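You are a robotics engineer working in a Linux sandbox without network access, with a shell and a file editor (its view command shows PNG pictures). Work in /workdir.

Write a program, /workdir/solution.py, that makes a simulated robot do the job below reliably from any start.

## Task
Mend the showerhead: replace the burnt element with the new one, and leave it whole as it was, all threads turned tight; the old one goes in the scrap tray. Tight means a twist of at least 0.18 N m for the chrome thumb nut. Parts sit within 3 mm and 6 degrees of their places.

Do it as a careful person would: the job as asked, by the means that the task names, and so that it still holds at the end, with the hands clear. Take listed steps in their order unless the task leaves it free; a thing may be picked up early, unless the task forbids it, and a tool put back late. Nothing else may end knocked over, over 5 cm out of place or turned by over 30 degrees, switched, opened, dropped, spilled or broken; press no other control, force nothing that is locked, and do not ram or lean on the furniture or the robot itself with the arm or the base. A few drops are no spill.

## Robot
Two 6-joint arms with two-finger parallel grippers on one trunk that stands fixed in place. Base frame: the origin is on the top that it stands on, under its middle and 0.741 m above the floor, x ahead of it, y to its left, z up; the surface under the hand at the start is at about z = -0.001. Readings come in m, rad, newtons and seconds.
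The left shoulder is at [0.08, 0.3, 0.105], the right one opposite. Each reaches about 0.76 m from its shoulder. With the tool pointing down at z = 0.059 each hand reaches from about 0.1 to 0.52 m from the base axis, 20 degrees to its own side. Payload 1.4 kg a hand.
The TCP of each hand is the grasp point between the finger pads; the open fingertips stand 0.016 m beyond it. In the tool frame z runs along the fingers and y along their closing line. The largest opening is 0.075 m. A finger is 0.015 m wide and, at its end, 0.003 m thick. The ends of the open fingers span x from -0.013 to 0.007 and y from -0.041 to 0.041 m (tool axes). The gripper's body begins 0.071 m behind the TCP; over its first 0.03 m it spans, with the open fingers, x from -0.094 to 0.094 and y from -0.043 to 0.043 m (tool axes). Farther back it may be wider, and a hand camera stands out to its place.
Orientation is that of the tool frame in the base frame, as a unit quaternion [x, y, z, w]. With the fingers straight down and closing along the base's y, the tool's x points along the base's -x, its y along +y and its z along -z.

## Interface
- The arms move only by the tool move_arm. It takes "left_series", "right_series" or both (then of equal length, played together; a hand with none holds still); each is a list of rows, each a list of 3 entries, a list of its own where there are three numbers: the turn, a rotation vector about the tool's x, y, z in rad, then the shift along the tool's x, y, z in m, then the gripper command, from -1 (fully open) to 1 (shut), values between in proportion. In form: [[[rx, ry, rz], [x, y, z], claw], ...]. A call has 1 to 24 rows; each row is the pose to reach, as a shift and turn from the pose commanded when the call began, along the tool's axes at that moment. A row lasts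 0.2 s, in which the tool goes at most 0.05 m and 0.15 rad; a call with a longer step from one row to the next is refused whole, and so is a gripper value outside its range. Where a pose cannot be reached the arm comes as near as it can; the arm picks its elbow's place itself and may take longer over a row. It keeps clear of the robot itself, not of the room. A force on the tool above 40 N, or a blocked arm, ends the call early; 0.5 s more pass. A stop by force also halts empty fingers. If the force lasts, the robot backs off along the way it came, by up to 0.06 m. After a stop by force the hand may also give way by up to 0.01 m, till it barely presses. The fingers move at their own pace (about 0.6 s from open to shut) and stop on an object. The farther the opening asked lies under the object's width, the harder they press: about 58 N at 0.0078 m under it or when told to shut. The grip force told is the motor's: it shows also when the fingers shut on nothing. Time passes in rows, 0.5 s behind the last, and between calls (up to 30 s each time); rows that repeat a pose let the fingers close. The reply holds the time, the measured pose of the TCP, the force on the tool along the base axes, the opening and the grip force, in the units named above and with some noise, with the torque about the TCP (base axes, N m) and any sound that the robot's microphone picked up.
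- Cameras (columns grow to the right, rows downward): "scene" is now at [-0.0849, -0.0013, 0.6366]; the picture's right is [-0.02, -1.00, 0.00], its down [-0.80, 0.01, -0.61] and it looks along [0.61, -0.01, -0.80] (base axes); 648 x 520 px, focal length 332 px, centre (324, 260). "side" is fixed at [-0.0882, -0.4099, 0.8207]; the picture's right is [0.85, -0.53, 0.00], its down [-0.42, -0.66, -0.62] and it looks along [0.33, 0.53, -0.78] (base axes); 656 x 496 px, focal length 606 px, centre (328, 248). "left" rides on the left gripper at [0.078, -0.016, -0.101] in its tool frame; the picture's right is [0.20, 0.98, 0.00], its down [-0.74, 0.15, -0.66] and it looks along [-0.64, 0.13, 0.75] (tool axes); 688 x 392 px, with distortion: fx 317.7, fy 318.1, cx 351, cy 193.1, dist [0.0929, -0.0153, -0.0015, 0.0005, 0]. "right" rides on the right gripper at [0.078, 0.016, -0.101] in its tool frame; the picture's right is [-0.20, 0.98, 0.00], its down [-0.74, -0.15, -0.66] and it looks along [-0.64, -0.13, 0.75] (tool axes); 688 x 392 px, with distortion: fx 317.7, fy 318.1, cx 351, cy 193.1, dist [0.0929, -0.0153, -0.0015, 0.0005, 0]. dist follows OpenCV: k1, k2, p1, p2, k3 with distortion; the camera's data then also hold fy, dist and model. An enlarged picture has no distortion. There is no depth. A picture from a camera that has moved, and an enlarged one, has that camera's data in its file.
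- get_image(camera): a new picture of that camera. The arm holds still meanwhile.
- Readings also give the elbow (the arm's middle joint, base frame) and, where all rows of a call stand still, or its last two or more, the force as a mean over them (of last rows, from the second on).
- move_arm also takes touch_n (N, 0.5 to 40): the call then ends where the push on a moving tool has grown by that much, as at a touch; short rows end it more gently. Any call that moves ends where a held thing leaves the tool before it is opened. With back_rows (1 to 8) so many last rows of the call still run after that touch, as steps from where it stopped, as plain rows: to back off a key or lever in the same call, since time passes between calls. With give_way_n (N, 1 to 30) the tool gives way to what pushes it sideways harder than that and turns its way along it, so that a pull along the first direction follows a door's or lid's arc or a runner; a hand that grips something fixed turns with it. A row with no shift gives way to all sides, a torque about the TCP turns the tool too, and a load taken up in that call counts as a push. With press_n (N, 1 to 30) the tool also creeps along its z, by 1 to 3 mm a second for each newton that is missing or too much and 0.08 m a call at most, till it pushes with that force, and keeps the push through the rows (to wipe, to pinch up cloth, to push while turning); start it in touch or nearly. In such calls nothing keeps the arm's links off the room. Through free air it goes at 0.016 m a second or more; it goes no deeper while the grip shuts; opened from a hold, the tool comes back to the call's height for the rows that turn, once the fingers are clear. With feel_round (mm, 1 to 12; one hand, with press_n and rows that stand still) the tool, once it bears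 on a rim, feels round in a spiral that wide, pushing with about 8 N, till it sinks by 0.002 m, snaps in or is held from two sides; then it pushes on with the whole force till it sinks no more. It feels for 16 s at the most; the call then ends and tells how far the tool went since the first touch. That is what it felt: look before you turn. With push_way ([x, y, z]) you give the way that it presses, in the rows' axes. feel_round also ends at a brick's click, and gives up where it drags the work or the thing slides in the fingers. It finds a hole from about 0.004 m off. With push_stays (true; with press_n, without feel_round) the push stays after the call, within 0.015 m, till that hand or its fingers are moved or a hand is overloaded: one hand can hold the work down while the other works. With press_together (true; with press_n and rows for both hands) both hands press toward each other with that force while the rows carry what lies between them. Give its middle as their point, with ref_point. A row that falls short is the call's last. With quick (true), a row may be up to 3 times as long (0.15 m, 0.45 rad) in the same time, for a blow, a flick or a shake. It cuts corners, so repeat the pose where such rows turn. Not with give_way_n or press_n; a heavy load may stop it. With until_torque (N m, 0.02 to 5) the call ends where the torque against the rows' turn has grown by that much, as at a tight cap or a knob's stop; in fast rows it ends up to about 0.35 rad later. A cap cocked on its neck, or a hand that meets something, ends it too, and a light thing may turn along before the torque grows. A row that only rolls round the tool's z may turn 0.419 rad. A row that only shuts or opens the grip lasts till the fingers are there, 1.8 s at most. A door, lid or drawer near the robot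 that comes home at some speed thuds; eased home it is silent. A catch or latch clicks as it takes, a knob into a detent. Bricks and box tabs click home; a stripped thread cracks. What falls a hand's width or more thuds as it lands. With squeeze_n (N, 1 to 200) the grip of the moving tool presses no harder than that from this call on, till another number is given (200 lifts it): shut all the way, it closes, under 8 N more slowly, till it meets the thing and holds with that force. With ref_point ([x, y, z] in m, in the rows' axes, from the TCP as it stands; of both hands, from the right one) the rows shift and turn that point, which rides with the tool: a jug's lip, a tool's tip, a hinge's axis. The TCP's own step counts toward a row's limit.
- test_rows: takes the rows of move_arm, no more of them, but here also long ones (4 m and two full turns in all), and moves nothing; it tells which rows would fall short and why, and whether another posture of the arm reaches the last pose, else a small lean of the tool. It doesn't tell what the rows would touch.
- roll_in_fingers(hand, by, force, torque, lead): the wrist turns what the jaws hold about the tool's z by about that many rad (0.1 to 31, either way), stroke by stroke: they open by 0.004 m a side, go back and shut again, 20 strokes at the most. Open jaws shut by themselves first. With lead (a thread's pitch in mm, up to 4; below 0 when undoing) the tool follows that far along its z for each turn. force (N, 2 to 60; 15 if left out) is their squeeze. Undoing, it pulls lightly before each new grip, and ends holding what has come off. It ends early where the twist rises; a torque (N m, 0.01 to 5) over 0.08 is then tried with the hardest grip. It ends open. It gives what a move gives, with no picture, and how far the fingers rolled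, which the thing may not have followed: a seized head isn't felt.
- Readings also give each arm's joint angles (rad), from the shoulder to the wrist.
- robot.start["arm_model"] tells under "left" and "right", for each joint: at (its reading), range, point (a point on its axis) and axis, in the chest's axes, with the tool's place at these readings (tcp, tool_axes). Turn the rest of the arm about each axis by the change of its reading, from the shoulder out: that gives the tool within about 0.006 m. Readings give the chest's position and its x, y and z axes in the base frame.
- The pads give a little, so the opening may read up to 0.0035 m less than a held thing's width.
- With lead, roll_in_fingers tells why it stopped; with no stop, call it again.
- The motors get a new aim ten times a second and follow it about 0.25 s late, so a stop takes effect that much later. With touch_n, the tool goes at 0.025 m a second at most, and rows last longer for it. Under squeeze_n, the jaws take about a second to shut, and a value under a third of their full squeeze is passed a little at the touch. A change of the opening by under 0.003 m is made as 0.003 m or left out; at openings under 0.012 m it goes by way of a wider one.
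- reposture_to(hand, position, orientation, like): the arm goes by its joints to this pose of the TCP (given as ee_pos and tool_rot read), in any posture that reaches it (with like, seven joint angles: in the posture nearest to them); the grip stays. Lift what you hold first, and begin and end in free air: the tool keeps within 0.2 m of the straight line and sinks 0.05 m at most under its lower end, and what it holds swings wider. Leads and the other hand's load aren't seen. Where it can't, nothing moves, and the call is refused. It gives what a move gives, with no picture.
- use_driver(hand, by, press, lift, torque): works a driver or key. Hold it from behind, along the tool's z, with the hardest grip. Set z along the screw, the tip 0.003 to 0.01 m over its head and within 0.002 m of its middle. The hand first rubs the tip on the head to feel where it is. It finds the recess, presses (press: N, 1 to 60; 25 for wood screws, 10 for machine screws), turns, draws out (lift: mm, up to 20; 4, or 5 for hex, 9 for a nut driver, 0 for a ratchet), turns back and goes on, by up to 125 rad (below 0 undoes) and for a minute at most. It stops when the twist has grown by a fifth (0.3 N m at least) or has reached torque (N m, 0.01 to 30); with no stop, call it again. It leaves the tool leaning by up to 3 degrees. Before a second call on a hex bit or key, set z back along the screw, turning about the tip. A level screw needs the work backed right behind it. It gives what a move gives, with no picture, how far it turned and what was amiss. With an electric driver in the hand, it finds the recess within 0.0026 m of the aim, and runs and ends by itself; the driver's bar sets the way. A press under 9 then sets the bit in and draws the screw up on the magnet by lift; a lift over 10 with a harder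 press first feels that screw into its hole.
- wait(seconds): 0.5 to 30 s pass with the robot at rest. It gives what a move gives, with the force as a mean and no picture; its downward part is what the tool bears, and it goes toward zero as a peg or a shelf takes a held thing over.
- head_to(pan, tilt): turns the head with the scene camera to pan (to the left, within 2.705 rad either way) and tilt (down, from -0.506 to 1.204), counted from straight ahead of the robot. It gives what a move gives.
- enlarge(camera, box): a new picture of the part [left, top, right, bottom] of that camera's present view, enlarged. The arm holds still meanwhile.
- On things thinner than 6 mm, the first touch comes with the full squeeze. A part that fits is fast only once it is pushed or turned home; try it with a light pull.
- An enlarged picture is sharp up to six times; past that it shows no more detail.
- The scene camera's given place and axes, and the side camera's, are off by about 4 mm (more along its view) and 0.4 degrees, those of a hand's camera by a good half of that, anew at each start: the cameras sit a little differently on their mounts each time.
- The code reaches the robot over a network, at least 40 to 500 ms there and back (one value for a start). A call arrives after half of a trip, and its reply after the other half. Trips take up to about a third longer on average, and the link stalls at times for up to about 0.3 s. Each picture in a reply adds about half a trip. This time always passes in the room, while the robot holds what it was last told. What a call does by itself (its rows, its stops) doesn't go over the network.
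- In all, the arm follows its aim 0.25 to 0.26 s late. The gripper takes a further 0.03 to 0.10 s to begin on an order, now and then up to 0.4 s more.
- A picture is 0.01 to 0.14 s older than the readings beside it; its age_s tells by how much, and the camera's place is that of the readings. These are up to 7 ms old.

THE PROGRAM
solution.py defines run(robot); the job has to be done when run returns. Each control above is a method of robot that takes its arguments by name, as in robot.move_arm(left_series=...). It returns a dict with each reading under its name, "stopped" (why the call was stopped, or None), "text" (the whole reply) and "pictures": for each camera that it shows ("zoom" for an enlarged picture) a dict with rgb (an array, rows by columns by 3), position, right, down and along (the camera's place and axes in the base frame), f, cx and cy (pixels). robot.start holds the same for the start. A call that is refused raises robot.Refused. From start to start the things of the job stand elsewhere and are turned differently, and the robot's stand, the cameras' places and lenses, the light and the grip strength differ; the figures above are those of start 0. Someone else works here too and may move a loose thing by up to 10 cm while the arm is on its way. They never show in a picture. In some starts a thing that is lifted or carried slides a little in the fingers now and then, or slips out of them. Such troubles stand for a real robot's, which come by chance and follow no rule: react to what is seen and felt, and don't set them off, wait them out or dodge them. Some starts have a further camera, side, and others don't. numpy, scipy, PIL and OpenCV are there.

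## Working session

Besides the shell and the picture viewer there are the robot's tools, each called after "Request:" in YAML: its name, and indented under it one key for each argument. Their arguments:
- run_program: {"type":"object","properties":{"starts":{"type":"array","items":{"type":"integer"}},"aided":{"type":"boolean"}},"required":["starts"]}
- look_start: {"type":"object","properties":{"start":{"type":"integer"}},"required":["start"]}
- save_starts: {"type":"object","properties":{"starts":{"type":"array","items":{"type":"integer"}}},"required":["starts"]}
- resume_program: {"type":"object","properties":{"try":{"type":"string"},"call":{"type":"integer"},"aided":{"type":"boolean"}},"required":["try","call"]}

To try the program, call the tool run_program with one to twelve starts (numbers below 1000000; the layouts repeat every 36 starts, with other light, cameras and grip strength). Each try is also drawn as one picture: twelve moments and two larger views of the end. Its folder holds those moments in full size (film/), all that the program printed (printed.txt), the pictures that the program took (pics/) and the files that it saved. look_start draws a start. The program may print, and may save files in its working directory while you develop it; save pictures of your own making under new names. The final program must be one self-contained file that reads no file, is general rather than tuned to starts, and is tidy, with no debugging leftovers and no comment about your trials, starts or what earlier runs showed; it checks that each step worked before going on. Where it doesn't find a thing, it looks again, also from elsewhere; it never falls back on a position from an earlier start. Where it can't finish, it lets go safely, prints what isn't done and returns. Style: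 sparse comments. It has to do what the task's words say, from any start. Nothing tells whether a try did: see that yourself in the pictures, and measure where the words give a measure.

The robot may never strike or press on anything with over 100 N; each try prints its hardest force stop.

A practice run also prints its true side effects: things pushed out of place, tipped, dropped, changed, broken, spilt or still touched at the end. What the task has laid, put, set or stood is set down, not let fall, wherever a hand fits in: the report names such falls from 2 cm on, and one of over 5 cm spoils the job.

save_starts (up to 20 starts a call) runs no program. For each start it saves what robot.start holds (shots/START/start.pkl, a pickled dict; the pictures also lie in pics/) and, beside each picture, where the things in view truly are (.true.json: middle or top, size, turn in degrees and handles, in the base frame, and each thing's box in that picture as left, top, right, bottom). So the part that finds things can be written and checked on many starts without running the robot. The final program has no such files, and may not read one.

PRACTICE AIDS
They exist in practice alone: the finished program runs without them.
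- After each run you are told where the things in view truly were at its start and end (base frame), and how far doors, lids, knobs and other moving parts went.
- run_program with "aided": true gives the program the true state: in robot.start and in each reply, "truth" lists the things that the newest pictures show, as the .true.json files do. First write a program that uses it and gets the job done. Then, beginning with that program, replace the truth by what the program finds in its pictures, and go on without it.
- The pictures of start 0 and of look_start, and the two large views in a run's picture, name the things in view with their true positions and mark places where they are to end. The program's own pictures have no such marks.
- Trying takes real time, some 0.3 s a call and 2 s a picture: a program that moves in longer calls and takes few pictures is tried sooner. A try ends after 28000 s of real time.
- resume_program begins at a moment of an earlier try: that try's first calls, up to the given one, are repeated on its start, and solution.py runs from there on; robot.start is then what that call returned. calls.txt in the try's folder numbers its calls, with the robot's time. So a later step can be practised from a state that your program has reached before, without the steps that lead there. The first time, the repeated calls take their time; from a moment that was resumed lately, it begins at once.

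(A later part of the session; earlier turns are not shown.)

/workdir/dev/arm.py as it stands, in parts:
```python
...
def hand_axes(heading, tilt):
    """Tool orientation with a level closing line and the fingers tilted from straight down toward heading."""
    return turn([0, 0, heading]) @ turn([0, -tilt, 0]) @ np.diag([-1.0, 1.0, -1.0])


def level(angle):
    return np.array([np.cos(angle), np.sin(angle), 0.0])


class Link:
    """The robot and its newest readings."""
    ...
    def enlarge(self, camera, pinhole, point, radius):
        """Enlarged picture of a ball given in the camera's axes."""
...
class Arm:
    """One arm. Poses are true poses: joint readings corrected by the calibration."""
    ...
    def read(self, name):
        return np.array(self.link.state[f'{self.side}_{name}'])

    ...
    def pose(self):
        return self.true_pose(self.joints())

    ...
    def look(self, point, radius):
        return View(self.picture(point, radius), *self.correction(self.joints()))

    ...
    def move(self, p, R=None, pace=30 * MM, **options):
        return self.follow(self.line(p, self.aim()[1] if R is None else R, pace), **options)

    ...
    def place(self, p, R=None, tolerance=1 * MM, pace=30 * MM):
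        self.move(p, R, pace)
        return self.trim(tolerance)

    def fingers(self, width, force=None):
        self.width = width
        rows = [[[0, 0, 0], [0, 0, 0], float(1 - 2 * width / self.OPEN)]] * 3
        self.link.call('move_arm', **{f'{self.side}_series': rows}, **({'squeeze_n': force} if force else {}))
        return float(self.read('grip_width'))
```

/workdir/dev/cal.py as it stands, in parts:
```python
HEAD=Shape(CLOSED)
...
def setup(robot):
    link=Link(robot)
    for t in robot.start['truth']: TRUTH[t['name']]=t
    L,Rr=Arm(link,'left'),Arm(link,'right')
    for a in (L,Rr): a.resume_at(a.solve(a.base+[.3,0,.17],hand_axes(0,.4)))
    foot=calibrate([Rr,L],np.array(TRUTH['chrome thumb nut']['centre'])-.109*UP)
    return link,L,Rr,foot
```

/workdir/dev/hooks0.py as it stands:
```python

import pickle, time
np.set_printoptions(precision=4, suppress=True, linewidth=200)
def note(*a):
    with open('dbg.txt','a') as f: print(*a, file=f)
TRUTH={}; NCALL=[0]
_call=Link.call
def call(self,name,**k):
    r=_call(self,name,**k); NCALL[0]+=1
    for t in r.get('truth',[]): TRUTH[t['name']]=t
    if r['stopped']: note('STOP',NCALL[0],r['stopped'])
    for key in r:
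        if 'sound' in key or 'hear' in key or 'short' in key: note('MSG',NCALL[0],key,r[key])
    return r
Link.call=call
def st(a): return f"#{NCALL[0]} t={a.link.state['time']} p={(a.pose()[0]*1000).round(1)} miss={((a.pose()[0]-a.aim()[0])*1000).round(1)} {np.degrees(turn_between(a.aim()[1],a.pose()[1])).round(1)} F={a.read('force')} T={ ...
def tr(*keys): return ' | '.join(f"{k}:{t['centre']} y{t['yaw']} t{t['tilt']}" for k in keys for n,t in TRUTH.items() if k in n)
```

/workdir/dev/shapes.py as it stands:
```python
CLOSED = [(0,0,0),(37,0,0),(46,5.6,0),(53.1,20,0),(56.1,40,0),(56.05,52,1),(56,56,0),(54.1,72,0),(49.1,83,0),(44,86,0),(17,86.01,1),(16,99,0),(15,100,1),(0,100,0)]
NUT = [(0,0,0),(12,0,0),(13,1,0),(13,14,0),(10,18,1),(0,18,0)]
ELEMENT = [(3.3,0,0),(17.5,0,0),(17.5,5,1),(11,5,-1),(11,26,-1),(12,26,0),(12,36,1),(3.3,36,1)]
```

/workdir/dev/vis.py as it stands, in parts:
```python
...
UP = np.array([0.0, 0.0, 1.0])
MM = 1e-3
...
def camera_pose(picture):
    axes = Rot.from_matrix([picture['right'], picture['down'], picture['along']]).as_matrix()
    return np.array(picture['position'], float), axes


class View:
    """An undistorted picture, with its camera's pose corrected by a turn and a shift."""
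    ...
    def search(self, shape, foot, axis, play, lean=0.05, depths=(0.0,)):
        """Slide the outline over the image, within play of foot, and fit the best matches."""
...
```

```bash
cd /workdir && tail -n +25 $(ls -d runs/*|tail -1)/dbg.txt
```

```text
truth in move True
grip nut-body 0.0 body -108.0 lag 0.2 TzL 0.06 TzR -0.15 w 0.0244 51.4 dq [ 1. -2. -2. -3.  3.  4.]
5 nut-body 0.0 body -108.0 lag -1.8 TzL -0.16 TzR 0.08 w 0.0244 50.3 dq [ -3.   3.  -7.   7. -17. -32.]
9 nut-body 5.0 body -108.0 lag -1.3 TzL -0.06 TzR 0.02 w 0.0244 50.7 dq [ -0.  -0.  -3.   0. -12. -20.]
14 nut-body 10.0 body -108.0 lag -1.0 TzL -0.07 TzR 0.01 w 0.0244 51.3 dq [  1.   2.  -6.   2.  -9. -16.]
18 nut-body 14.0 body -108.0 lag -0.8 TzL -0.1 TzR -0.04 w 0.0244 51.0 dq [  0.   3.  -8.   3.  -7. -12.]
23 nut-body 20.0 body -108.0 lag -0.2 TzL 0.0 TzR -0.03 w 0.0244 50.2 dq [-2.  0. -4. -1. -5. -3.]
28 nut-body 24.0 body -108.0 lag -0.3 TzL -0.03 TzR 0.05 w 0.0244 51.2 dq [-3. -0. -3. -2. -5. -5.]
32 nut-body 29.0 body -108.0 lag -0.3 TzL -0.04 TzR -0.09 w 0.0244 51.4 dq [-3. -3.  0. -5. -6. -6.]
52 nut-body 48.0 body -108.0 lag -0.3 TzL -0.01 TzR 0.07 w 0.0244 50.9 dq [-4. -1. -2. -4. -3. -8.]
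69 nut-body 65.0 body -108.0 lag -0.4 TzL -0.08 TzR 0.02 w 0.0244 50.4 dq [ -2.  -4.   1.  -5.   2. -11.]
52 nut-body 49.0 body -108.0 lag 0.5 TzL -0.02 TzR 0.03 w 0.0244 51.0 dq [-1. -3.  1. -7.  7.  4.]
34 nut-body 32.0 body -108.0 lag 0.3 TzL 0.04 TzR -0.09 w 0.0244 50.9 dq [-2. -3.  1. -9.  1.  4.]
23 nut-body 20.0 body -108.0 lag 0.3 TzL 0.02 TzR 0.05 w 0.0244 50.8 dq [-2.  0. -4. -3.  0.  4.]
17 nut-body 15.0 body -108.0 lag 1.0 TzL 0.12 TzR -0.07 w 0.0244 50.8 dq [ -0.  -4.   3. -12.   6.  17.]
13 nut-body 10.0 body -108.0 lag 0.4 TzL 0.03 TzR -0.03 w 0.0244 51.0 dq [ 0. -0. -3. -5.  3.  8.]
8 nut-body 7.0 body -109.0 lag 0.9 TzL 0.1 TzR -0.06 w 0.0244 51.1 dq [ 1. -2. -1. -8.  5. 16.]
3 nut-body 3.0 body -109.0 lag 1.0 TzL 0.06 TzR -0.07 w 0.0244 51.3 dq [ 2.  0. -4. -7.  5. 20.]
-1 nut-body 0.0 body -109.0 lag 1.5 TzL 0.2 TzR -0.21 w 0.0244 51.3 dq [  2.  -7.   7. -21.   3.  31.]
-6 nut-body -3.0 body -109.0 lag 1.6 TzL 0.24 TzR -0.25 w 0.0244 50.6 dq [  1.  -2.  -0. -14.   4.  31.]
-10 nut-body -6.0 body -109.0 lag 1.9 TzL 0.25 TzR -0.24 w 0.0245 51.4 dq [  1.  -3.   0. -16.   2.  38.]
-15 nut-body -7.0 body -109.0 lag 2.1 TzL 0.3 TzR -0.3 w 0.0248 51.3 dq [  1.  -6.   5. -22.   2.  43.]
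-19 nut-body -8.0 body -109.0 lag 1.7 TzL 0.23 TzR -0.22 w 0.0249 50.9 dq [ -0.  -8.   8. -21.   0.  34.]
-24 nut-body -8.0 body -109.0 lag 1.1 TzL 0.11 TzR -0.1 w 0.0249 51.0 dq [  0.  -6.   4. -14.  -1.  22.]
-29 nut-body -8.0 body -109.0 lag 0.9 TzL 0.06 TzR -0.04 w 0.0248 51.2 dq [  3.  -7.   7. -16.  -0.  21.]
-33 nut-body -8.0 body -109.0 lag 1.0 TzL 0.09 TzR -0.05 w 0.0244 51.0 dq [ -2.  -7.   7. -16.  -4.  19.]
-38 nut-body -8.0 body -109.0 lag 1.7 TzL 0.15 TzR -0.21 w 0.0244 51.3 dq [  1.  -5.   4. -15.  -3.  35.]
-34 nut-body -7.0 body -109.0 lag -0.8 TzL -0.02 TzR -0.04 w 0.0244 51.2 dq [  1.   2.  -7.   5.  -4. -14.]
-29 nut-body -8.0 body -108.0 lag -1.5 TzL -0.27 TzR 0.04 w 0.0245 51.7 dq [ -2.  -0.  -2.   7.  -8. -32.]
-23 nut-body -3.0 body -108.0 lag -1.7 TzL -0.21 TzR 0.23 w 0.0245 51.1 dq [  1.  -1.  -1.   7.  -9. -32.]
-17 nut-body 3.0 body -108.0 lag -1.2 TzL -0.11 TzR 0.05 w 0.0245 51.2 dq [  2.  -2.  -1.   4.  -6. -20.]
-11 nut-body 9.0 body -108.0 lag -0.8 TzL -0.05 TzR 0.03 w 0.0245 51.2 dq [  1.   2.  -5.   5.  -6. -14.]
-6 nut-body 16.0 body -108.0 lag -0.5 TzL -0.03 TzR -0.07 w 0.0245 51.0 dq [ -1.   2.  -4.   2. -10.  -7.]
0 nut-body 23.0 body -109.0 lag -0.3 TzL -0.03 TzR -0.03 w 0.0245 51.0 dq [ -3.  -1.   1.  -5. -14.  -3.]
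6 nut-body 29.0 body -109.0 lag 0.0 TzL -0.02 TzR -0.06 w 0.0245 50.7 dq [-3.  1. -2. -3. -9.  2.]
11 nut-body 35.0 body -109.0 lag 0.0 TzL -0.07 TzR 0.02 w 0.0245 51.0 dq [-2.  1. -1. -5. -9.  3.]
```

```bash
cd /workdir
cat >> dev/cal.py <<'E'
def save(name,L,Rr,**k):
    d={a.side:{x:y for x,y in a.__dict__.items() if x!='link'} for a in (L,Rr)}
    pickle.dump((d,k,NCALL[0],{x:y for x,y in L.link.state.items()},TRUTH),open(name+'.pkl','wb')); note('saved',name,NCALL[0])
def load(robot,path):
    d,k,NCALL[0],state,t=pickle.load(open(path,'rb')); link=Link(robot); link.state={**state,**robot.start}; A=[]; TRUTH.update(t)
    for s in('left','right'):
        a=Arm.__new__(Arm); a.__dict__.update(d[s]); a.link=link; A.append(a)
    return link,A[0],A[1],k
VIEWS=[]
def keep(tag,v):
    VIEWS.append((tag,dict(rgb=v.rgb,position=v.eye,right=v.axes[0],down=v.axes[1],along=v.axes[2],f=v.f,cx=v.centre[0]+.5,cy=v.centre[1]+.5),dict(TRUTH))); pickle.dump(VIEWS,open('views.pkl','wb')); return v
def scene(link,pin,p,r):
    e,ax=camera_pose(pin); return View(link.enlarge('scene',pin,ax@(p-e),r))
E
cat > dev/e9.py <<'E'

def run(robot):
    link,L,Rr,foot=setup(robot); pin=robot.start['pictures']['scene']
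    yaw=np.radians(TRUTH['shower head body']['yaw'])
    R=hand_axes(yaw+np.pi,np.radians(40)); hold=foot+.09*level(yaw)+.032*UP
    Rr.move(hold+.08*UP+.02*level(yaw),R); Rr.fingers(.05); Rr.place(hold,R,pace=.015)
    Rr.fingers(0,40)
    a=np.radians(-55); tilt=np.radians(30)
    def at(h,z): return foot+z*UP-3*MM*level(a+h), hand_axes(a+h,tilt)
    L.move(*at(0,.135)); foot=L.look(foot+.07*UP,.06).search(HEAD,foot,UP,.01,.01)[0]
    L.fingers(.04); L.move(*at(-1,.135)); z=.1195; L.place(*at(-1,z),pace=.01)
    for k in range(40):
        L.fingers(0,200 if k<2 else 30); z+=2/6.283*MM
        L.move(*at(1,z)); z0=L.pose()[0][2]
        if k>10:
            L.move(*at(1,z+.005)); note(k,'pull',round((L.pose()[0][2]-z0)*1000,1),L.read('force')[2],tr('nut','body'))
            if L.pose()[0][2]-z0>.0035: break
            L.move(*at(1,z))
        L.fingers(.038); L.move(*at(-1,z))
    L.move(*at(1,z+.025),pace=.01); L.move(*at(0,z+.025)); note(st(L),tr('nut','body'))
    keep('nut in hand',L.look(foot+.125*UP,.035))
    L.move(*at(0,z+.026))
    save('s1',L,Rr,foot=foot,pin=pin,z=z)
E
cat dev/vis.py dev/shapes.py dev/arm.py dev/hooks0.py dev/cal.py dev/e9.py > solution.py
```

```text
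(no output)
```

Request:
run_program:
  starts: [6]
  aided: true

```text
start 6: the program ran to its end; ended at 394 s after 135 calls; force stops 0; side effects: sh body is still touched; sh nut is still touched; picture: runs/013_start6/film.png
truly, at the start (base frame, m): shower head body middle [0.273, -0.012, 0.052], turned -106.0 degrees; pale blue spray plate middle [0.281, 0.015, 0.07], turned -106.0 degrees; new element middle [0.281, 0.213, 0.019], turned 70.0 degrees; chrome thumb nut middle [0.281, 0.015, 0.106], turned -106.0 degrees; scrap tray inside top [0.312, -0.269, 0.001], turned -58.0 degrees; scrap tray middle [0.312, -0.269, 0.003], turned -58.0 degrees; shower parts tray middle [0.302, 0.242, 0.003], turned -107.0 degrees; shower head leaflet middle [0.582, 0.006, 0.129], turned -86.0 degrees
truly, at the end (base frame, m): shower head body middle [0.269, -0.009, 0.052], turned -109.0 degrees; pale blue spray plate middle [0.278, 0.017, 0.07], turned -109.0 degrees; new element middle [0.281, 0.213, 0.019], turned 70.0 degrees; chrome thumb nut middle [0.274, 0.016, 0.138], turned -157.0 degrees; scrap tray middle [0.312, -0.269, 0.003], turned -58.0 degrees; shower parts tray middle [0.302, 0.242, 0.003], turned -107.0 degrees; shower head leaflet middle [0.582, 0.006, 0.129], turned -86.0 degrees
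```

```bash
cd /workdir && tail -n +25 $(ls -d runs/*|tail -1)/dbg.txt
```

```text
11 pull 0.3 -4.3 nut:[0.279, 0.017, 0.11] y178.0 t0 | body:[0.27, -0.01, 0.052] y-109.0 t0
12 pull 0.4 -6.2 nut:[0.279, 0.017, 0.11] y-68.0 t0 | body:[0.27, -0.01, 0.052] y-109.0 t0
13 pull 0.7 -6.0 nut:[0.278, 0.017, 0.11] y46.0 t0 | body:[0.269, -0.009, 0.052] y-109.0 t0
14 pull 0.2 -4.2 nut:[0.279, 0.017, 0.11] y161.0 t0 | body:[0.27, -0.01, 0.052] y-109.0 t0
15 pull 0.1 -4.4 nut:[0.279, 0.017, 0.111] y-84.0 t0 | body:[0.27, -0.01, 0.052] y-109.0 t0
16 pull 0.2 -2.2 nut:[0.279, 0.017, 0.111] y31.0 t0 | body:[0.27, -0.01, 0.052] y-109.0 t0
17 pull 0.6 -5.0 nut:[0.278, 0.017, 0.112] y147.0 t0 | body:[0.269, -0.009, 0.052] y-108.0 t0
18 pull 6.3 -0.9 nut:[0.278, 0.017, 0.118] y-99.0 t1 | body:[0.269, -0.009, 0.052] y-108.0 t0
#133 t=391.4 p=[277.8  18.1 144.1] miss=[-4.5 -0.1 -1.8] [0.4 0.3 0. ] F=[-1.1  1.2 -1.4] T=[-0.01 -0.01  0.  ] w=0.0246 gf=30.1 nut:[0.274, 0.016, 0.138] y-157.0 t1 | body:[0.269, -0.009, 0.052] y-109.0 t0
saved s1 135
```

```bash
cd /workdir && ls && ls dev runs && cat dev/vis.py dev/shapes.py
```

```text
dev
mont.py
pics
runs
shots
solution.py
start0
tmp
dev:
arm.py
base.py
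cal.py
e1.py
e2.py
e3.py
e4.py
e5.py
e6.py
e7.py
e8.py
e9.py
hooks0.py
shapes.py
util.py
vis.py

runs:
002_start0
003_start0
004_start0
005_start0
006_start0
006_start1
007_start0
007_start6
008_start4
009_start6
010_start6
011_start6
012_start6
013_start6
import itertools
import numpy as np, cv2
from scipy.optimize import least_squares
from scipy.spatial.transform import Rotation as Rot
UP = np.array([0.0, 0.0, 1.0])
MM = 1e-3


def unit(v):
    return v / np.linalg.norm(v, axis=-1, keepdims=True)


def turn(v):
    return Rot.from_rotvec(v).as_matrix()


class Shape:
    """Solid of revolution. An outline lists (radius, height, crease shows) in mm, anticlockwise."""

    CELL = 0.2 * MM

    def __init__(self, *outlines):
        self.outlines = [np.array(o, float) * [MM, MM, 1] for o in outlines]
        corners = np.vstack(self.outlines)
        self.radius, self.height = corners[:, :2].max(0)
        solid = np.zeros((int(self.height / self.CELL) + 8, int(self.radius / self.CELL) + 4), np.uint8)
        for o in self.outlines:
            cv2.fillPoly(solid, [np.round(o[:, :2] / self.CELL + [0, 3]).astype(np.int32)], 1)
        self.solid = cv2.erode(solid, np.ones((5, 5), np.uint8))

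    def edges(self, eye, foot, axis, spacing):
        """Points and tangents of the contours and creases seen from eye."""
        ez = (eye - foot) @ axis
        ex = eye - foot - ez * axis
        rho = np.linalg.norm(ex)
        points, tangents = [], []
        for o in self.outlines:
            side = np.roll(o[:, :2], -1, 0) - o[:, :2]
            gain = side[:, 1] * rho
            bias = -side[:, 1] * o[:, 0] - side[:, 0] * (ez - o[:, 1])
            for i, (r, h, crease) in enumerate(o):
                if crease < 0:
                    continue
                if r > 0:
                    phi = np.linspace(-np.pi, np.pi, int(2 * np.pi * r / spacing) + 8, endpoint=False)
                    before, after = (gain[k] * np.cos(phi) + bias[k] > 0 for k in (i - 1, i))
                    convex = side[i - 1, 0] * side[i, 1] > side[i - 1, 1] * side[i, 0]
                    phi = phi[(before != after) & convex | before & after & (crease > 0)]
                    points.append(np.c_[r * np.cos(phi), r * np.sin(phi), np.full(len(phi), h)])
                    tangents.append(np.c_[-np.sin(phi), np.cos(phi), 0 * phi])
                if abs(bias[i]) < abs(gain[i]) and r + side[i, 0] / 2 > 0:
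                    n = int(np.hypot(*side[i]) / spacing) + 1
                    rh = o[i, :2] + np.outer((np.arange(n) + 0.5) / n, side[i])
                    c = -bias[i] / gain[i]
                    for s in (np.sqrt(1 - c * c), -np.sqrt(1 - c * c)):
                        spread = np.array([[c, s, 0], [0, 0, 1]])
                        points.append(rh @ spread)
                        tangents.append(np.tile(unit(side[i]) @ spread, (n, 1)))
        points, tangents = np.vstack(points), np.vstack(tangents)
        ray = unit([rho, 0, ez] - points)
        share = np.cumsum(np.linalg.norm(np.cross(tangents, ray), axis=1))
        keep = np.diff(np.floor(share), prepend=0) > 0
        points, tangents, ray = points[keep], tangents[keep], ray[keep]
        way = np.linspace(0.06, 1, 50) ** 2 * np.hypot(2 * self.radius, self.height)
        probe = points[:, None] + ray[:, None] * way[:, None]
        col = np.hypot(probe[..., 0], probe[..., 1]) / self.CELL + 0.5
        row = probe[..., 2] / self.CELL + 3.5
        rows, cols = self.solid.shape
        seen = ~self.solid[row.clip(0, rows - 1).astype(int), col.clip(0, cols - 1).astype(int)].any(1)
        frame = np.array([ex / rho, np.cross(axis, ex / rho), axis])
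        return foot + points[seen] @ frame, tangents[seen] @ frame


class Fingertips:
    """Outline of the open fingers as the hand's camera sees it, in the tool frame."""

    height = 0.0
    CORNERS = np.array([(-17.8, 37.5, 0), (-4.55, 37.5, 14.86), (6.3, 37.5, 14.86), (6.3, 40.2, 14.86),
                        (6.3, 42.15, 4)]) * MM

    def edges(self, eye, foot, axis, spacing):
        points, tangents = [], []
        for corners in (self.CORNERS, self.CORNERS * [1, -1, 1]):
            for a, b, n in zip(corners, corners[1:], (14, 8, 4, 14)):
                points.append(a + np.outer((np.arange(n) + 0.5) / n, b - a))
                tangents.append(np.tile(unit(b - a), (n, 1)))
        return foot + np.vstack(points), np.vstack(tangents)


def camera_pose(picture):
    axes = Rot.from_matrix([picture['right'], picture['down'], picture['along']]).as_matrix()
    return np.array(picture['position'], float), axes


class View:
    """An undistorted picture, with its camera's pose corrected by a turn and a shift."""

    def __init__(self, picture, spin=np.eye(3), shift=np.zeros(3)):
        self.rgb = np.ascontiguousarray(picture['rgb'])
        eye, axes = camera_pose(picture)
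        self.eye, self.axes = spin @ eye + shift, axes @ spin.T
        self.f = picture['f']
        self.centre = np.array([picture['cx'], picture['cy']]) - 0.5
        self.size = np.array(self.rgb.shape[1::-1])
        tone = np.log(cv2.GaussianBlur(self.rgb.astype(np.float32), (0, 0), 0.8) + 40)
        self.tone = tone @ np.float32([[0.33, 1, -0.6], [0.34, 0, 1.2], [0.33, -1, -0.6]])

    def pixels(self, points):
        y = (np.asarray(points) - self.eye) @ self.axes.T
        return self.f * y[..., :2] / np.maximum(y[..., 2:], 1e-3) + self.centre

    def rays(self, pixels):
        xy = (np.asarray(pixels, float) - self.centre) / self.f
        return unit(np.concatenate([xy, np.ones_like(xy[..., :1])], -1) @ self.axes)

    def on_level(self, pixels, z):
        ray = self.rays(pixels)
        return self.eye + ray * (z - self.eye[2]) / ray[..., 2:]

    def inside(self, pixels, margin=0):
        return ((pixels >= margin) & (pixels <= self.size - 1 - margin)).all(-1)

    def outline(self, shape, foot, axis, spacing=4.0):
        reach = np.linalg.norm(foot + axis * shape.height / 2 - self.eye)
        points, tangents = shape.edges(self.eye, foot, axis, spacing * reach / self.f)
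        at = self.pixels(points)
        along = unit(self.pixels(points + 1e-5 * tangents) - at)
        return points, at, along[:, ::-1] * [1, -1]

    def nearest_edges(self, at, normal, reach):
        """Offset along each normal to the likeliest image edge, and that edge's weight."""
        n = int(2 * reach) + 3
        steps = np.arange(-n - 1, n + 2)
        grid = at[:, None] + normal[:, None] * steps[:, None]
        along = (normal[:, ::-1] * [1, -1])[:, None]
        lines = [cv2.remap(self.tone, (grid + k * along).astype(np.float32), None, cv2.INTER_LINEAR,
                           borderMode=cv2.BORDER_REPLICATE) for k in (-2, 0, 2)]
        line = sum(lines) / 3
        across = np.linalg.norm(line[:, 2:] - line[:, :-2], axis=2) / 2
        skew = np.linalg.norm(lines[2] - lines[0], axis=2)[:, 2:-2] / 4
        a, b, c = across[:, :-2], across[:, 1:-1], across[:, 2:]
        offset = steps[2:-2] + 0.5 * (c - a) / np.maximum(2 * b - a - c, 1e-6)
        weight = (b >= a) * (b > c) * b ** 2 / (b ** 2 + 0.02 ** 2 + (3 * skew) ** 2)
        best = (weight * b ** 0.3 * np.exp(-0.5 * (offset / reach) ** 2)).argmax(1)
        pick = np.arange(len(at)), best
        return offset[pick].clip(-n, n), weight[pick]

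    def fit(self, shape, foot, axis, play=5 * MM, lean=0.05, reach=6.0):
        """Refine a pose on the image's edges; play and lean say how far off it may be."""
        mid = shape.height / 2
        start, axis0 = foot + mid * axis, axis
        centre = start.copy()
        prior = np.diag(np.r_[np.ones(3) / play, np.ones(3) / lean] ** 2)
        for width in np.r_[np.geomspace(reach, 1.5, 6), 1.5, 1.5]:
            points, at, normal = self.outline(shape, centre - mid * axis, axis)
            ok = self.inside(at, 4)
            if ok.sum() < 12:
                return foot, axis0, 0.0
            points, at, normal = points[ok], at[ok], normal[ok]
            offset, weight = self.nearest_edges(at, normal, width)
            slope = np.stack([((self.pixels(points + 1e-6 * e) - at) * normal).sum(1) for e in np.eye(3)], 1) * 1e6
            jac = np.c_[slope, np.cross(points - centre, slope)]
            pull = prior @ np.r_[start - centre, np.cross(axis, axis0)]
            step = np.zeros(6)
            for scale in np.geomspace(width, max(0.7, width / 3), 4):
                w = 0.5 * weight / (1 + ((offset - jac @ step) / scale) ** 2) ** 2
                step = np.linalg.solve(jac.T * w @ jac + prior, jac.T * w @ offset + pull)
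            centre, axis = centre + step[:3], turn(step[3:]) @ axis
        self.dbg = (points, at, normal, offset, weight, jac.T * w @ jac)
        return centre - mid * axis, axis, float(np.mean(weight * np.exp(-0.5 * (offset - jac @ step) ** 2)))

    def search(self, shape, foot, axis, play, lean=0.05, depths=(0.0,)):
        """Slide the outline over the image, within play of foot, and fit the best matches."""
        shrink, ways = 3, 12
        lift = axis * shape.height / 2
        reach = np.linalg.norm(foot + lift - self.eye)
        n = int(play / reach * self.f / shrink) + 1
        tone = cv2.resize(self.tone, None, fx=1 / shrink, fy=1 / shrink, interpolation=cv2.INTER_AREA)
        gx, gy = cv2.Sobel(tone, -1, 1, 0) / 8, cv2.Sobel(tone, -1, 0, 1) / 8
        maps = []
        for angle in np.arange(ways) * np.pi / ways:
            across = ((gx * np.cos(angle) + gy * np.sin(angle)) ** 2).sum(2)
            skew = ((gy * np.cos(angle) - gx * np.sin(angle)) ** 2).sum(2)
            match = (across / (across + 9 * skew + 0.04 ** 2)).astype(np.float32)
            maps.append(np.pad(cv2.GaussianBlur(match, (0, 0), 1), 2 * n + 2, constant_values=0.1))
        guesses = []
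        for depth in depths:
            centre = self.eye + (foot + lift - self.eye) * (1 + depth / reach)
            _, at, normal = self.outline(shape, centre - lift, axis, 6)
            ok = self.inside(at, -n * shrink)
            cells = np.round((at[ok] + 0.5) / shrink - 0.5).astype(int) + n + 2
            way = np.round(np.arctan2(normal[ok, 1], normal[ok, 0]) / np.pi * ways).astype(int) % ways
            votes = np.zeros((2 * n + 1, 2 * n + 1), np.float32)
            for (x, y), k in zip(cells, way):
                votes += maps[k][y:y + 2 * n + 1, x:x + 2 * n + 1] / len(way)
            for y, x in np.argwhere((votes == cv2.dilate(votes, np.ones((5, 5)))) & (votes > 0.8 * votes.max())):
                ray = self.rays(self.pixels(centre) + shrink * np.array([x - n, y - n]))
                guesses.append((votes[y, x], self.eye + ray * (reach + depth) - lift))
        starts = [guess for _, guess in sorted(guesses, key=lambda g: -g[0])[:4]] + [foot]
        return max((self.fit(shape, start, axis, min(play, 10 * MM), lean) for start in starts), key=lambda r: r[2])
CLOSED = [(0,0,0),(37,0,0),(46,5.6,0),(53.1,20,0),(56.1,40,0),(56.05,52,1),(56,56,0),(54.1,72,0),(49.1,83,0),(44,86,0),(17,86.01,1),(16,99,0),(15,100,1),(0,100,0)]
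NUT = [(0,0,0),(12,0,0),(13,1,0),(13,14,0),(10,18,1),(0,18,0)]
ELEMENT = [(3.3,0,0),(17.5,0,0),(17.5,5,1),(11,5,-1),(11,26,-1),(12,26,0),(12,36,1),(3.3,36,1)]
```

```bash
cd /workdir && cat dev/arm.py dev/hooks0.py dev/cal.py
```

```text
class Trouble(Exception):
    pass


def turn_between(a, b):
    """Rotation vector from orientation a to orientation b, in base axes."""
    return Rot.from_matrix(b @ a.T).as_rotvec()


def hand_axes(heading, tilt):
    """Tool orientation with a level closing line and the fingers tilted from straight down toward heading."""
    return turn([0, 0, heading]) @ turn([0, -tilt, 0]) @ np.diag([-1.0, 1.0, -1.0])


def level(angle):
    return np.array([np.cos(angle), np.sin(angle), 0.0])


class Link:
    """The robot and its newest readings."""

    def __init__(self, robot):
        self.robot = robot
        self.state = dict(robot.start)

    def call(self, name, **arguments):
        reply = getattr(self.robot, name)(**arguments)
        self.state.update(reply)
        return reply

    def enlarge(self, camera, pinhole, point, radius):
        """Enlarged picture of a ball given in the camera's axes."""
        size = np.array(pinhole['rgb'].shape[1::-1], float)
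        depth = max(point[2], 0.03)
        half = size * np.clip(pinhole['f'] * radius / depth / size[1], 0.07, 0.5)
        middle = np.clip(pinhole['f'] * point[:2] / depth + [pinhole['cx'], pinhole['cy']], half, size - half)
        box = np.r_[middle - half, middle + half].round(1).clip(0, np.r_[size, size])
        return self.call('enlarge', camera=camera, box=box.tolist())['pictures']['zoom']


class Arm:
    """One arm. Poses are true poses: joint readings corrected by the calibration."""

    JOINTS = [0, 1, 3, 4, 5, 6]
    FRICTION = np.array([7, 22, 18, 25, 21, 16]) * 1e-3
    SCATTER = np.array([1, 1.2, 1.2, 1.5, 1.5, 10]) * 1e-3
    OPEN = 75 * MM

    def __init__(self, link, side):
        self.link, self.side = link, side
        model = link.state['arm_model'][side]
        chest = np.array(link.state['chest position'])
        self.zero, self.limits, self.axes, points = (np.array(model[k])[self.JOINTS]
                                                     for k in ('at', 'range', 'axis', 'point'))
        self.axes, self.points = unit(self.axes), points + chest
        self.tool = np.array(model['tcp']) + chest, Rot.from_matrix(np.transpose(model['tool_axes'])).as_matrix()
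        self.base = self.points[0] * [1, 1, 0]
        self.pinhole = link.state['pictures'][side]
        eye, axes = camera_pose(self.pinhole)
        self.eye, self.sight = (eye - self.read('ee_pos')) @ self.tool[1], axes @ self.tool[1]
        self.mount = np.zeros(3)
        self.error = np.zeros(8)
        self.drag = np.array([-self.FRICTION, self.FRICTION])
        self.goal = self.zero.copy()
        self.sent = self.tool
        self.width = self.OPEN

    def read(self, name):
        return np.array(self.link.state[f'{self.side}_{name}'])

    def chain(self, q):
        spin, shift, axes, points = np.eye(3), np.zeros(3), [], []
        for axis, point, step in zip(self.axes, self.points, turn(self.axes * (q - self.zero)[:, None])):
            axes.append(spin @ axis)
            points.append(spin @ point + shift)
            spin, shift = spin @ step, shift + spin @ (point - step @ point)
        return spin @ self.tool[0] + shift, spin @ self.tool[1], np.array(axes), np.array(points)

    def jacobian(self, q, tip=np.zeros(3)):
        p, _, axes, points = self.chain(q)
        return np.vstack([np.cross(axes, p + tip - points).T, axes.T])

    def flex(self, q):
        """Joint offsets, and sag under the arm's weight."""
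        p, _, axes, points = self.chain(q)
        masses = [(1.2, points[2], 2), (1.0, points[3], 3), (0.9, (2 * points[5] + p) / 3, 6)]
        load = sum(m * np.cross(axes, at - points)[:, 2] * (np.arange(6) < n) for m, at, n in masses) * -9.8
        return self.error[:6] + load * np.repeat(self.error[6:], 3)

    def true_pose(self, q):
        return self.chain(q + self.flex(q))[:2]

    def solve(self, p, R, seed=None, margin=0.03):
        """Joint readings that give this pose, or None."""
        q = np.array(self.goal if seed is None else seed)
        for _ in range(40):
            p1, R1 = self.true_pose(q)
            miss = np.r_[p - p1, turn_between(R1, R)]
            if np.abs(miss).max() < 2e-5:
                return q if np.all((q > self.limits[:, 0] + margin) & (q < self.limits[:, 1] - margin)) else None
            jac = self.jacobian(q)
            step = np.linalg.solve(jac.T @ jac + 1e-5 * np.eye(6), jac.T @ miss)
            q += step * min(1, 0.4 / np.abs(step).max())
        return None

    def joints(self):
        """Joint readings, sharpened by the finer reading of the TCP."""
        q = self.read('joint angles')[self.JOINTS]
        return q + np.linalg.pinv(self.jacobian(q)[:3]) @ (self.read('ee_pos') - self.chain(q)[0])

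    def pose(self):
        return self.true_pose(self.joints())

    def aim(self):
        return self.true_pose(self.goal)

    def heading(self, point):
        return np.arctan2(*(point - self.base)[1::-1])

    def correction(self, q):
        """Turn and shift from the camera's pose as read to its true one."""
        (p0, R0), (p1, R1) = self.chain(q)[:2], self.true_pose(q)
        return R1 @ R0.T, p1 + R1 @ self.mount - R1 @ R0.T @ p0

    def picture(self, point, radius):
        p, R = self.pose()
        return self.link.enlarge(self.side, self.pinhole, self.sight @ ((point - p) @ R - self.eye - self.mount), radius)

    def look(self, point, radius):
        return View(self.picture(point, radius), *self.correction(self.joints()))

    def find_mount(self):
        """Find how the camera sits on the hand from the open fingers in its view."""
        p, R = self.chain(self.joints())[:2]
        view = View(self.picture(self.pose()[0], 40 * MM), R.T, -p @ R)
        shift, _, score = view.search(Fingertips(), np.zeros(3), UP, 8 * MM, 1e-5, np.arange(-9, 10, 3) * MM)
        if score > 0.4:
            self.mount = -shift
        return score

    def play(self, path, **options):
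        for i in range(0, len(path), 24):
            poses = [self.chain(q)[:2] for q in path[i:i + 24]]
            p0, R0 = self.sent
            claw = float(1 - 2 * self.width / self.OPEN)
            rows = [[(turn_between(R0, R) @ R0).tolist(), ((p - p0) @ R0).tolist(), claw] for p, R in poses]
            reply = self.link.call('move_arm', **{f'{self.side}_series': rows}, **options)
            self.sent = poses[-1]
            if reply['stopped']:
                return reply['stopped']
        return None

    def resume_at(self, q):
        """Make the commanded pose known again."""
        p, R = self.chain(q)[:2]
        self.link.call('reposture_to', hand=self.side, position=p.tolist(),
                       orientation=Rot.from_matrix(R).as_quat().tolist(), like=np.insert(q, 2, 0).tolist())
        self.goal, self.sent = q, (p, R)

    def line(self, p, R, pace, spin=0.11):
        p0, R0 = self.aim()
        swing = turn_between(R0, R)
        n = int(max(np.linalg.norm(p - p0) / pace, np.linalg.norm(swing) / spin)) + 1
        path = [self.goal]
        for t in np.arange(1, n + 1) / n:
            path.append(self.solve(p0 + t * (p - p0), turn(t * swing) @ R0, path[-1], 0.0))
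            if path[-1] is None:
                raise Trouble(f'the {self.side} arm cannot reach {np.round(p, 3)}')
        return path

    def follow(self, path, **options):
        """Run a joint path, leading each joint by its friction, and come to rest in the middle of the dead band."""
        rows, lead, middle = [], np.zeros(6), self.drag.mean(0)
        for before, q in zip(path, path[1:]):
            wanted = np.clip((q - before) * (len(path) - 1) / 0.004, -1, 1)
            lead += np.clip(wanted - lead, -0.5, 0.5)
            rows.append(q + middle + lead * (self.drag[1] - middle))
        rows += [path[-1] + middle + wanted * (self.drag[1] - middle)] * 4 + [path[-1] + middle]
        self.goal = path[-1]
        return self.play(rows, **options)

    def move(self, p, R=None, pace=30 * MM, **options):
        return self.follow(self.line(p, self.aim()[1] if R is None else R, pace), **options)

    def trim(self, tolerance=1 * MM, tip=np.zeros(3), tries=10):
        """Nudge the fewest joints past their friction till the point TCP + tip is where it is aimed."""
        weight = np.array([1, 1, 0.6, 0.06, 0.06, 0.02])
        for _ in range(tries):
            q = self.joints()
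            jac = self.jacobian(q, tip) * weight[:, None]
            miss = jac @ (self.goal - q)
            if np.linalg.norm(miss) < tolerance:
                return True
            plans = []
            for used in itertools.islice(itertools.product((0, 1), repeat=6), 1, None):
                step = np.linalg.lstsq(jac * used, miss, rcond=None)[0] * used
                scatter = ((jac * used * self.SCATTER) ** 2).sum()
                plans.append((((jac @ step - miss) ** 2).sum() + scatter, step))
            step = min(plans, key=lambda plan: plan[0])[1]
            way = (step > 0).astype(int), np.arange(6)
            middle = q + step + self.drag.mean(0)
            self.play([np.where(step != 0, q + step + self.drag[way], middle)] * 5 + [middle])
            self.drag[way] += 0.7 * (step != 0) * (q + step - self.joints()) + 0.001 * np.sign(step) * (abs(self.joints() - q) < abs(step) / 3)
            self.drag = self.drag.clip(np.outer([-2, 0.2], self.FRICTION), np.outer([-0.2, 2], self.FRICTION))
        return False

    def place(self, p, R=None, tolerance=1 * MM, pace=30 * MM):
        self.move(p, R, pace)
        return self.trim(tolerance)

    def fingers(self, width, force=None):
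        self.width = width
        rows = [[[0, 0, 0], [0, 0, 0], float(1 - 2 * width / self.OPEN)]] * 3
        self.link.call('move_arm', **{f'{self.side}_series': rows}, **({'squeeze_n': force} if force else {}))
        return float(self.read('grip_width'))

import pickle, time
np.set_printoptions(precision=4, suppress=True, linewidth=200)
def note(*a):
    with open('dbg.txt','a') as f: print(*a, file=f)
TRUTH={}; NCALL=[0]
_call=Link.call
def call(self,name,**k):
    r=_call(self,name,**k); NCALL[0]+=1
    for t in r.get('truth',[]): TRUTH[t['name']]=t
    if r['stopped']: note('STOP',NCALL[0],r['stopped'])
    for key in r:
        if 'sound' in key or 'hear' in key or 'short' in key: note('MSG',NCALL[0],key,r[key])
    return r
Link.call=call
def st(a): return f"#{NCALL[0]} t={a.link.state['time']} p={(a.pose()[0]*1000).round(1)} miss={((a.pose()[0]-a.aim()[0])*1000).round(1)} {np.degrees(turn_between(a.aim()[1],a.pose()[1])).round(1)} F={a.read('force')} T={a.read('torque')} w={a.read('grip_width')} gf={a.read('gripper_force')}"
def tr(*keys): return ' | '.join(f"{k}:{t['centre']} y{t['yaw']} t{t['tilt']}" for k in keys for n,t in TRUTH.items() if k in n)

HEAD=Shape(CLOSED)
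def calibrate(arms, foot):
    obs=[]
    for arm in arms:
        home=arm.aim(); sg=1 if arm.side=='right' else -1
        note('mount',arm.find_mount(),arm.mount*1000)
        guess=foot.copy(); play=0.05
        for da,dist,z,tilt in [(0,.19,.24,28),(-.5,.2,.13,50),(-.45,.14,.2,25),(.4,.14,.21,30),(0,.125,.185,30)]:
            a=arm.heading(foot)+sg*da; R=hand_axes(a,np.radians(tilt))
            p=foot-dist*level(a)+z*UP-R@arm.eye
            if arm.solve(p,R) is None: note('skip'); continue
            arm.move(p,R)
            pic=arm.picture(foot+.06*UP,.075); q=arm.joints(); S,t=arm.correction(q)
            v=View(pic,S,t); f,ax,sc=v.search(HEAD,foot,UP,play,.08,np.arange(-2,3)*play/4); play=.015
            note(arm.side,'cal',((f-foot)*1000).round(1),np.degrees(ax[:2]).round(2),round(sc,2))
            obs.append((arm,q,(f+.07*ax-t)@S,ax@S))
            def res(x):
                for i,a in enumerate(arms): a.error=x[8*i:8*i+8]
                r=[x[:16]/np.tile([.03,.02,.02,.05,.05,.05,.002,.01],2),x[16:]/.002]
                for a,q,c,ax in obs:
                    S,t=a.correction(q); r+=[(S@c+t-foot-.07*UP-x[16:])/.0007,(S@ax)[:2]/.005]
                return np.concatenate(r)
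            r=least_squares(res,np.zeros(19),x_scale=.01); res(r.x)
        note((r.x*1000).round(1)); 
        arm.move(arm.aim()[0]+.03*UP); arm.move(*home)
    note(r.fun[19:].reshape(-1,5).round(1))
    return foot+r.x[16:]
def setup(robot):
    link=Link(robot)
    for t in robot.start['truth']: TRUTH[t['name']]=t
    L,Rr=Arm(link,'left'),Arm(link,'right')
    for a in (L,Rr): a.resume_at(a.solve(a.base+[.3,0,.17],hand_axes(0,.4)))
    foot=calibrate([Rr,L],np.array(TRUTH['chrome thumb nut']['centre'])-.109*UP)
    return link,L,Rr,foot
def save(name,L,Rr,**k):
    d={a.side:{x:y for x,y in a.__dict__.items() if x!='link'} for a in (L,Rr)}
    pickle.dump((d,k,NCALL[0],{x:y for x,y in L.link.state.items()},TRUTH),open(name+'.pkl','wb')); note('saved',name,NCALL[0])
def load(robot,path):
    d,k,NCALL[0],state,t=pickle.load(open(path,'rb')); link=Link(robot); link.state={**state,**robot.start}; A=[]; TRUTH.update(t)
    for s in('left','right'):
        a=Arm.__new__(Arm); a.__dict__.update(d[s]); a.link=link; A.append(a)
    return link,A[0],A[1],k
VIEWS=[]
def keep(tag,v):
    VIEWS.append((tag,dict(rgb=v.rgb,position=v.eye,right=v.axes[0],down=v.axes[1],along=v.axes[2],f=v.f,cx=v.centre[0]+.5,cy=v.centre[1]+.5),dict(TRUTH))); pickle.dump(VIEWS,open('views.pkl','wb')); return v
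def scene(link,pin,p,r):
    e,ax=camera_pose(pin); return View(link.enlarge('scene',pin,ax@(p-e),r))
```

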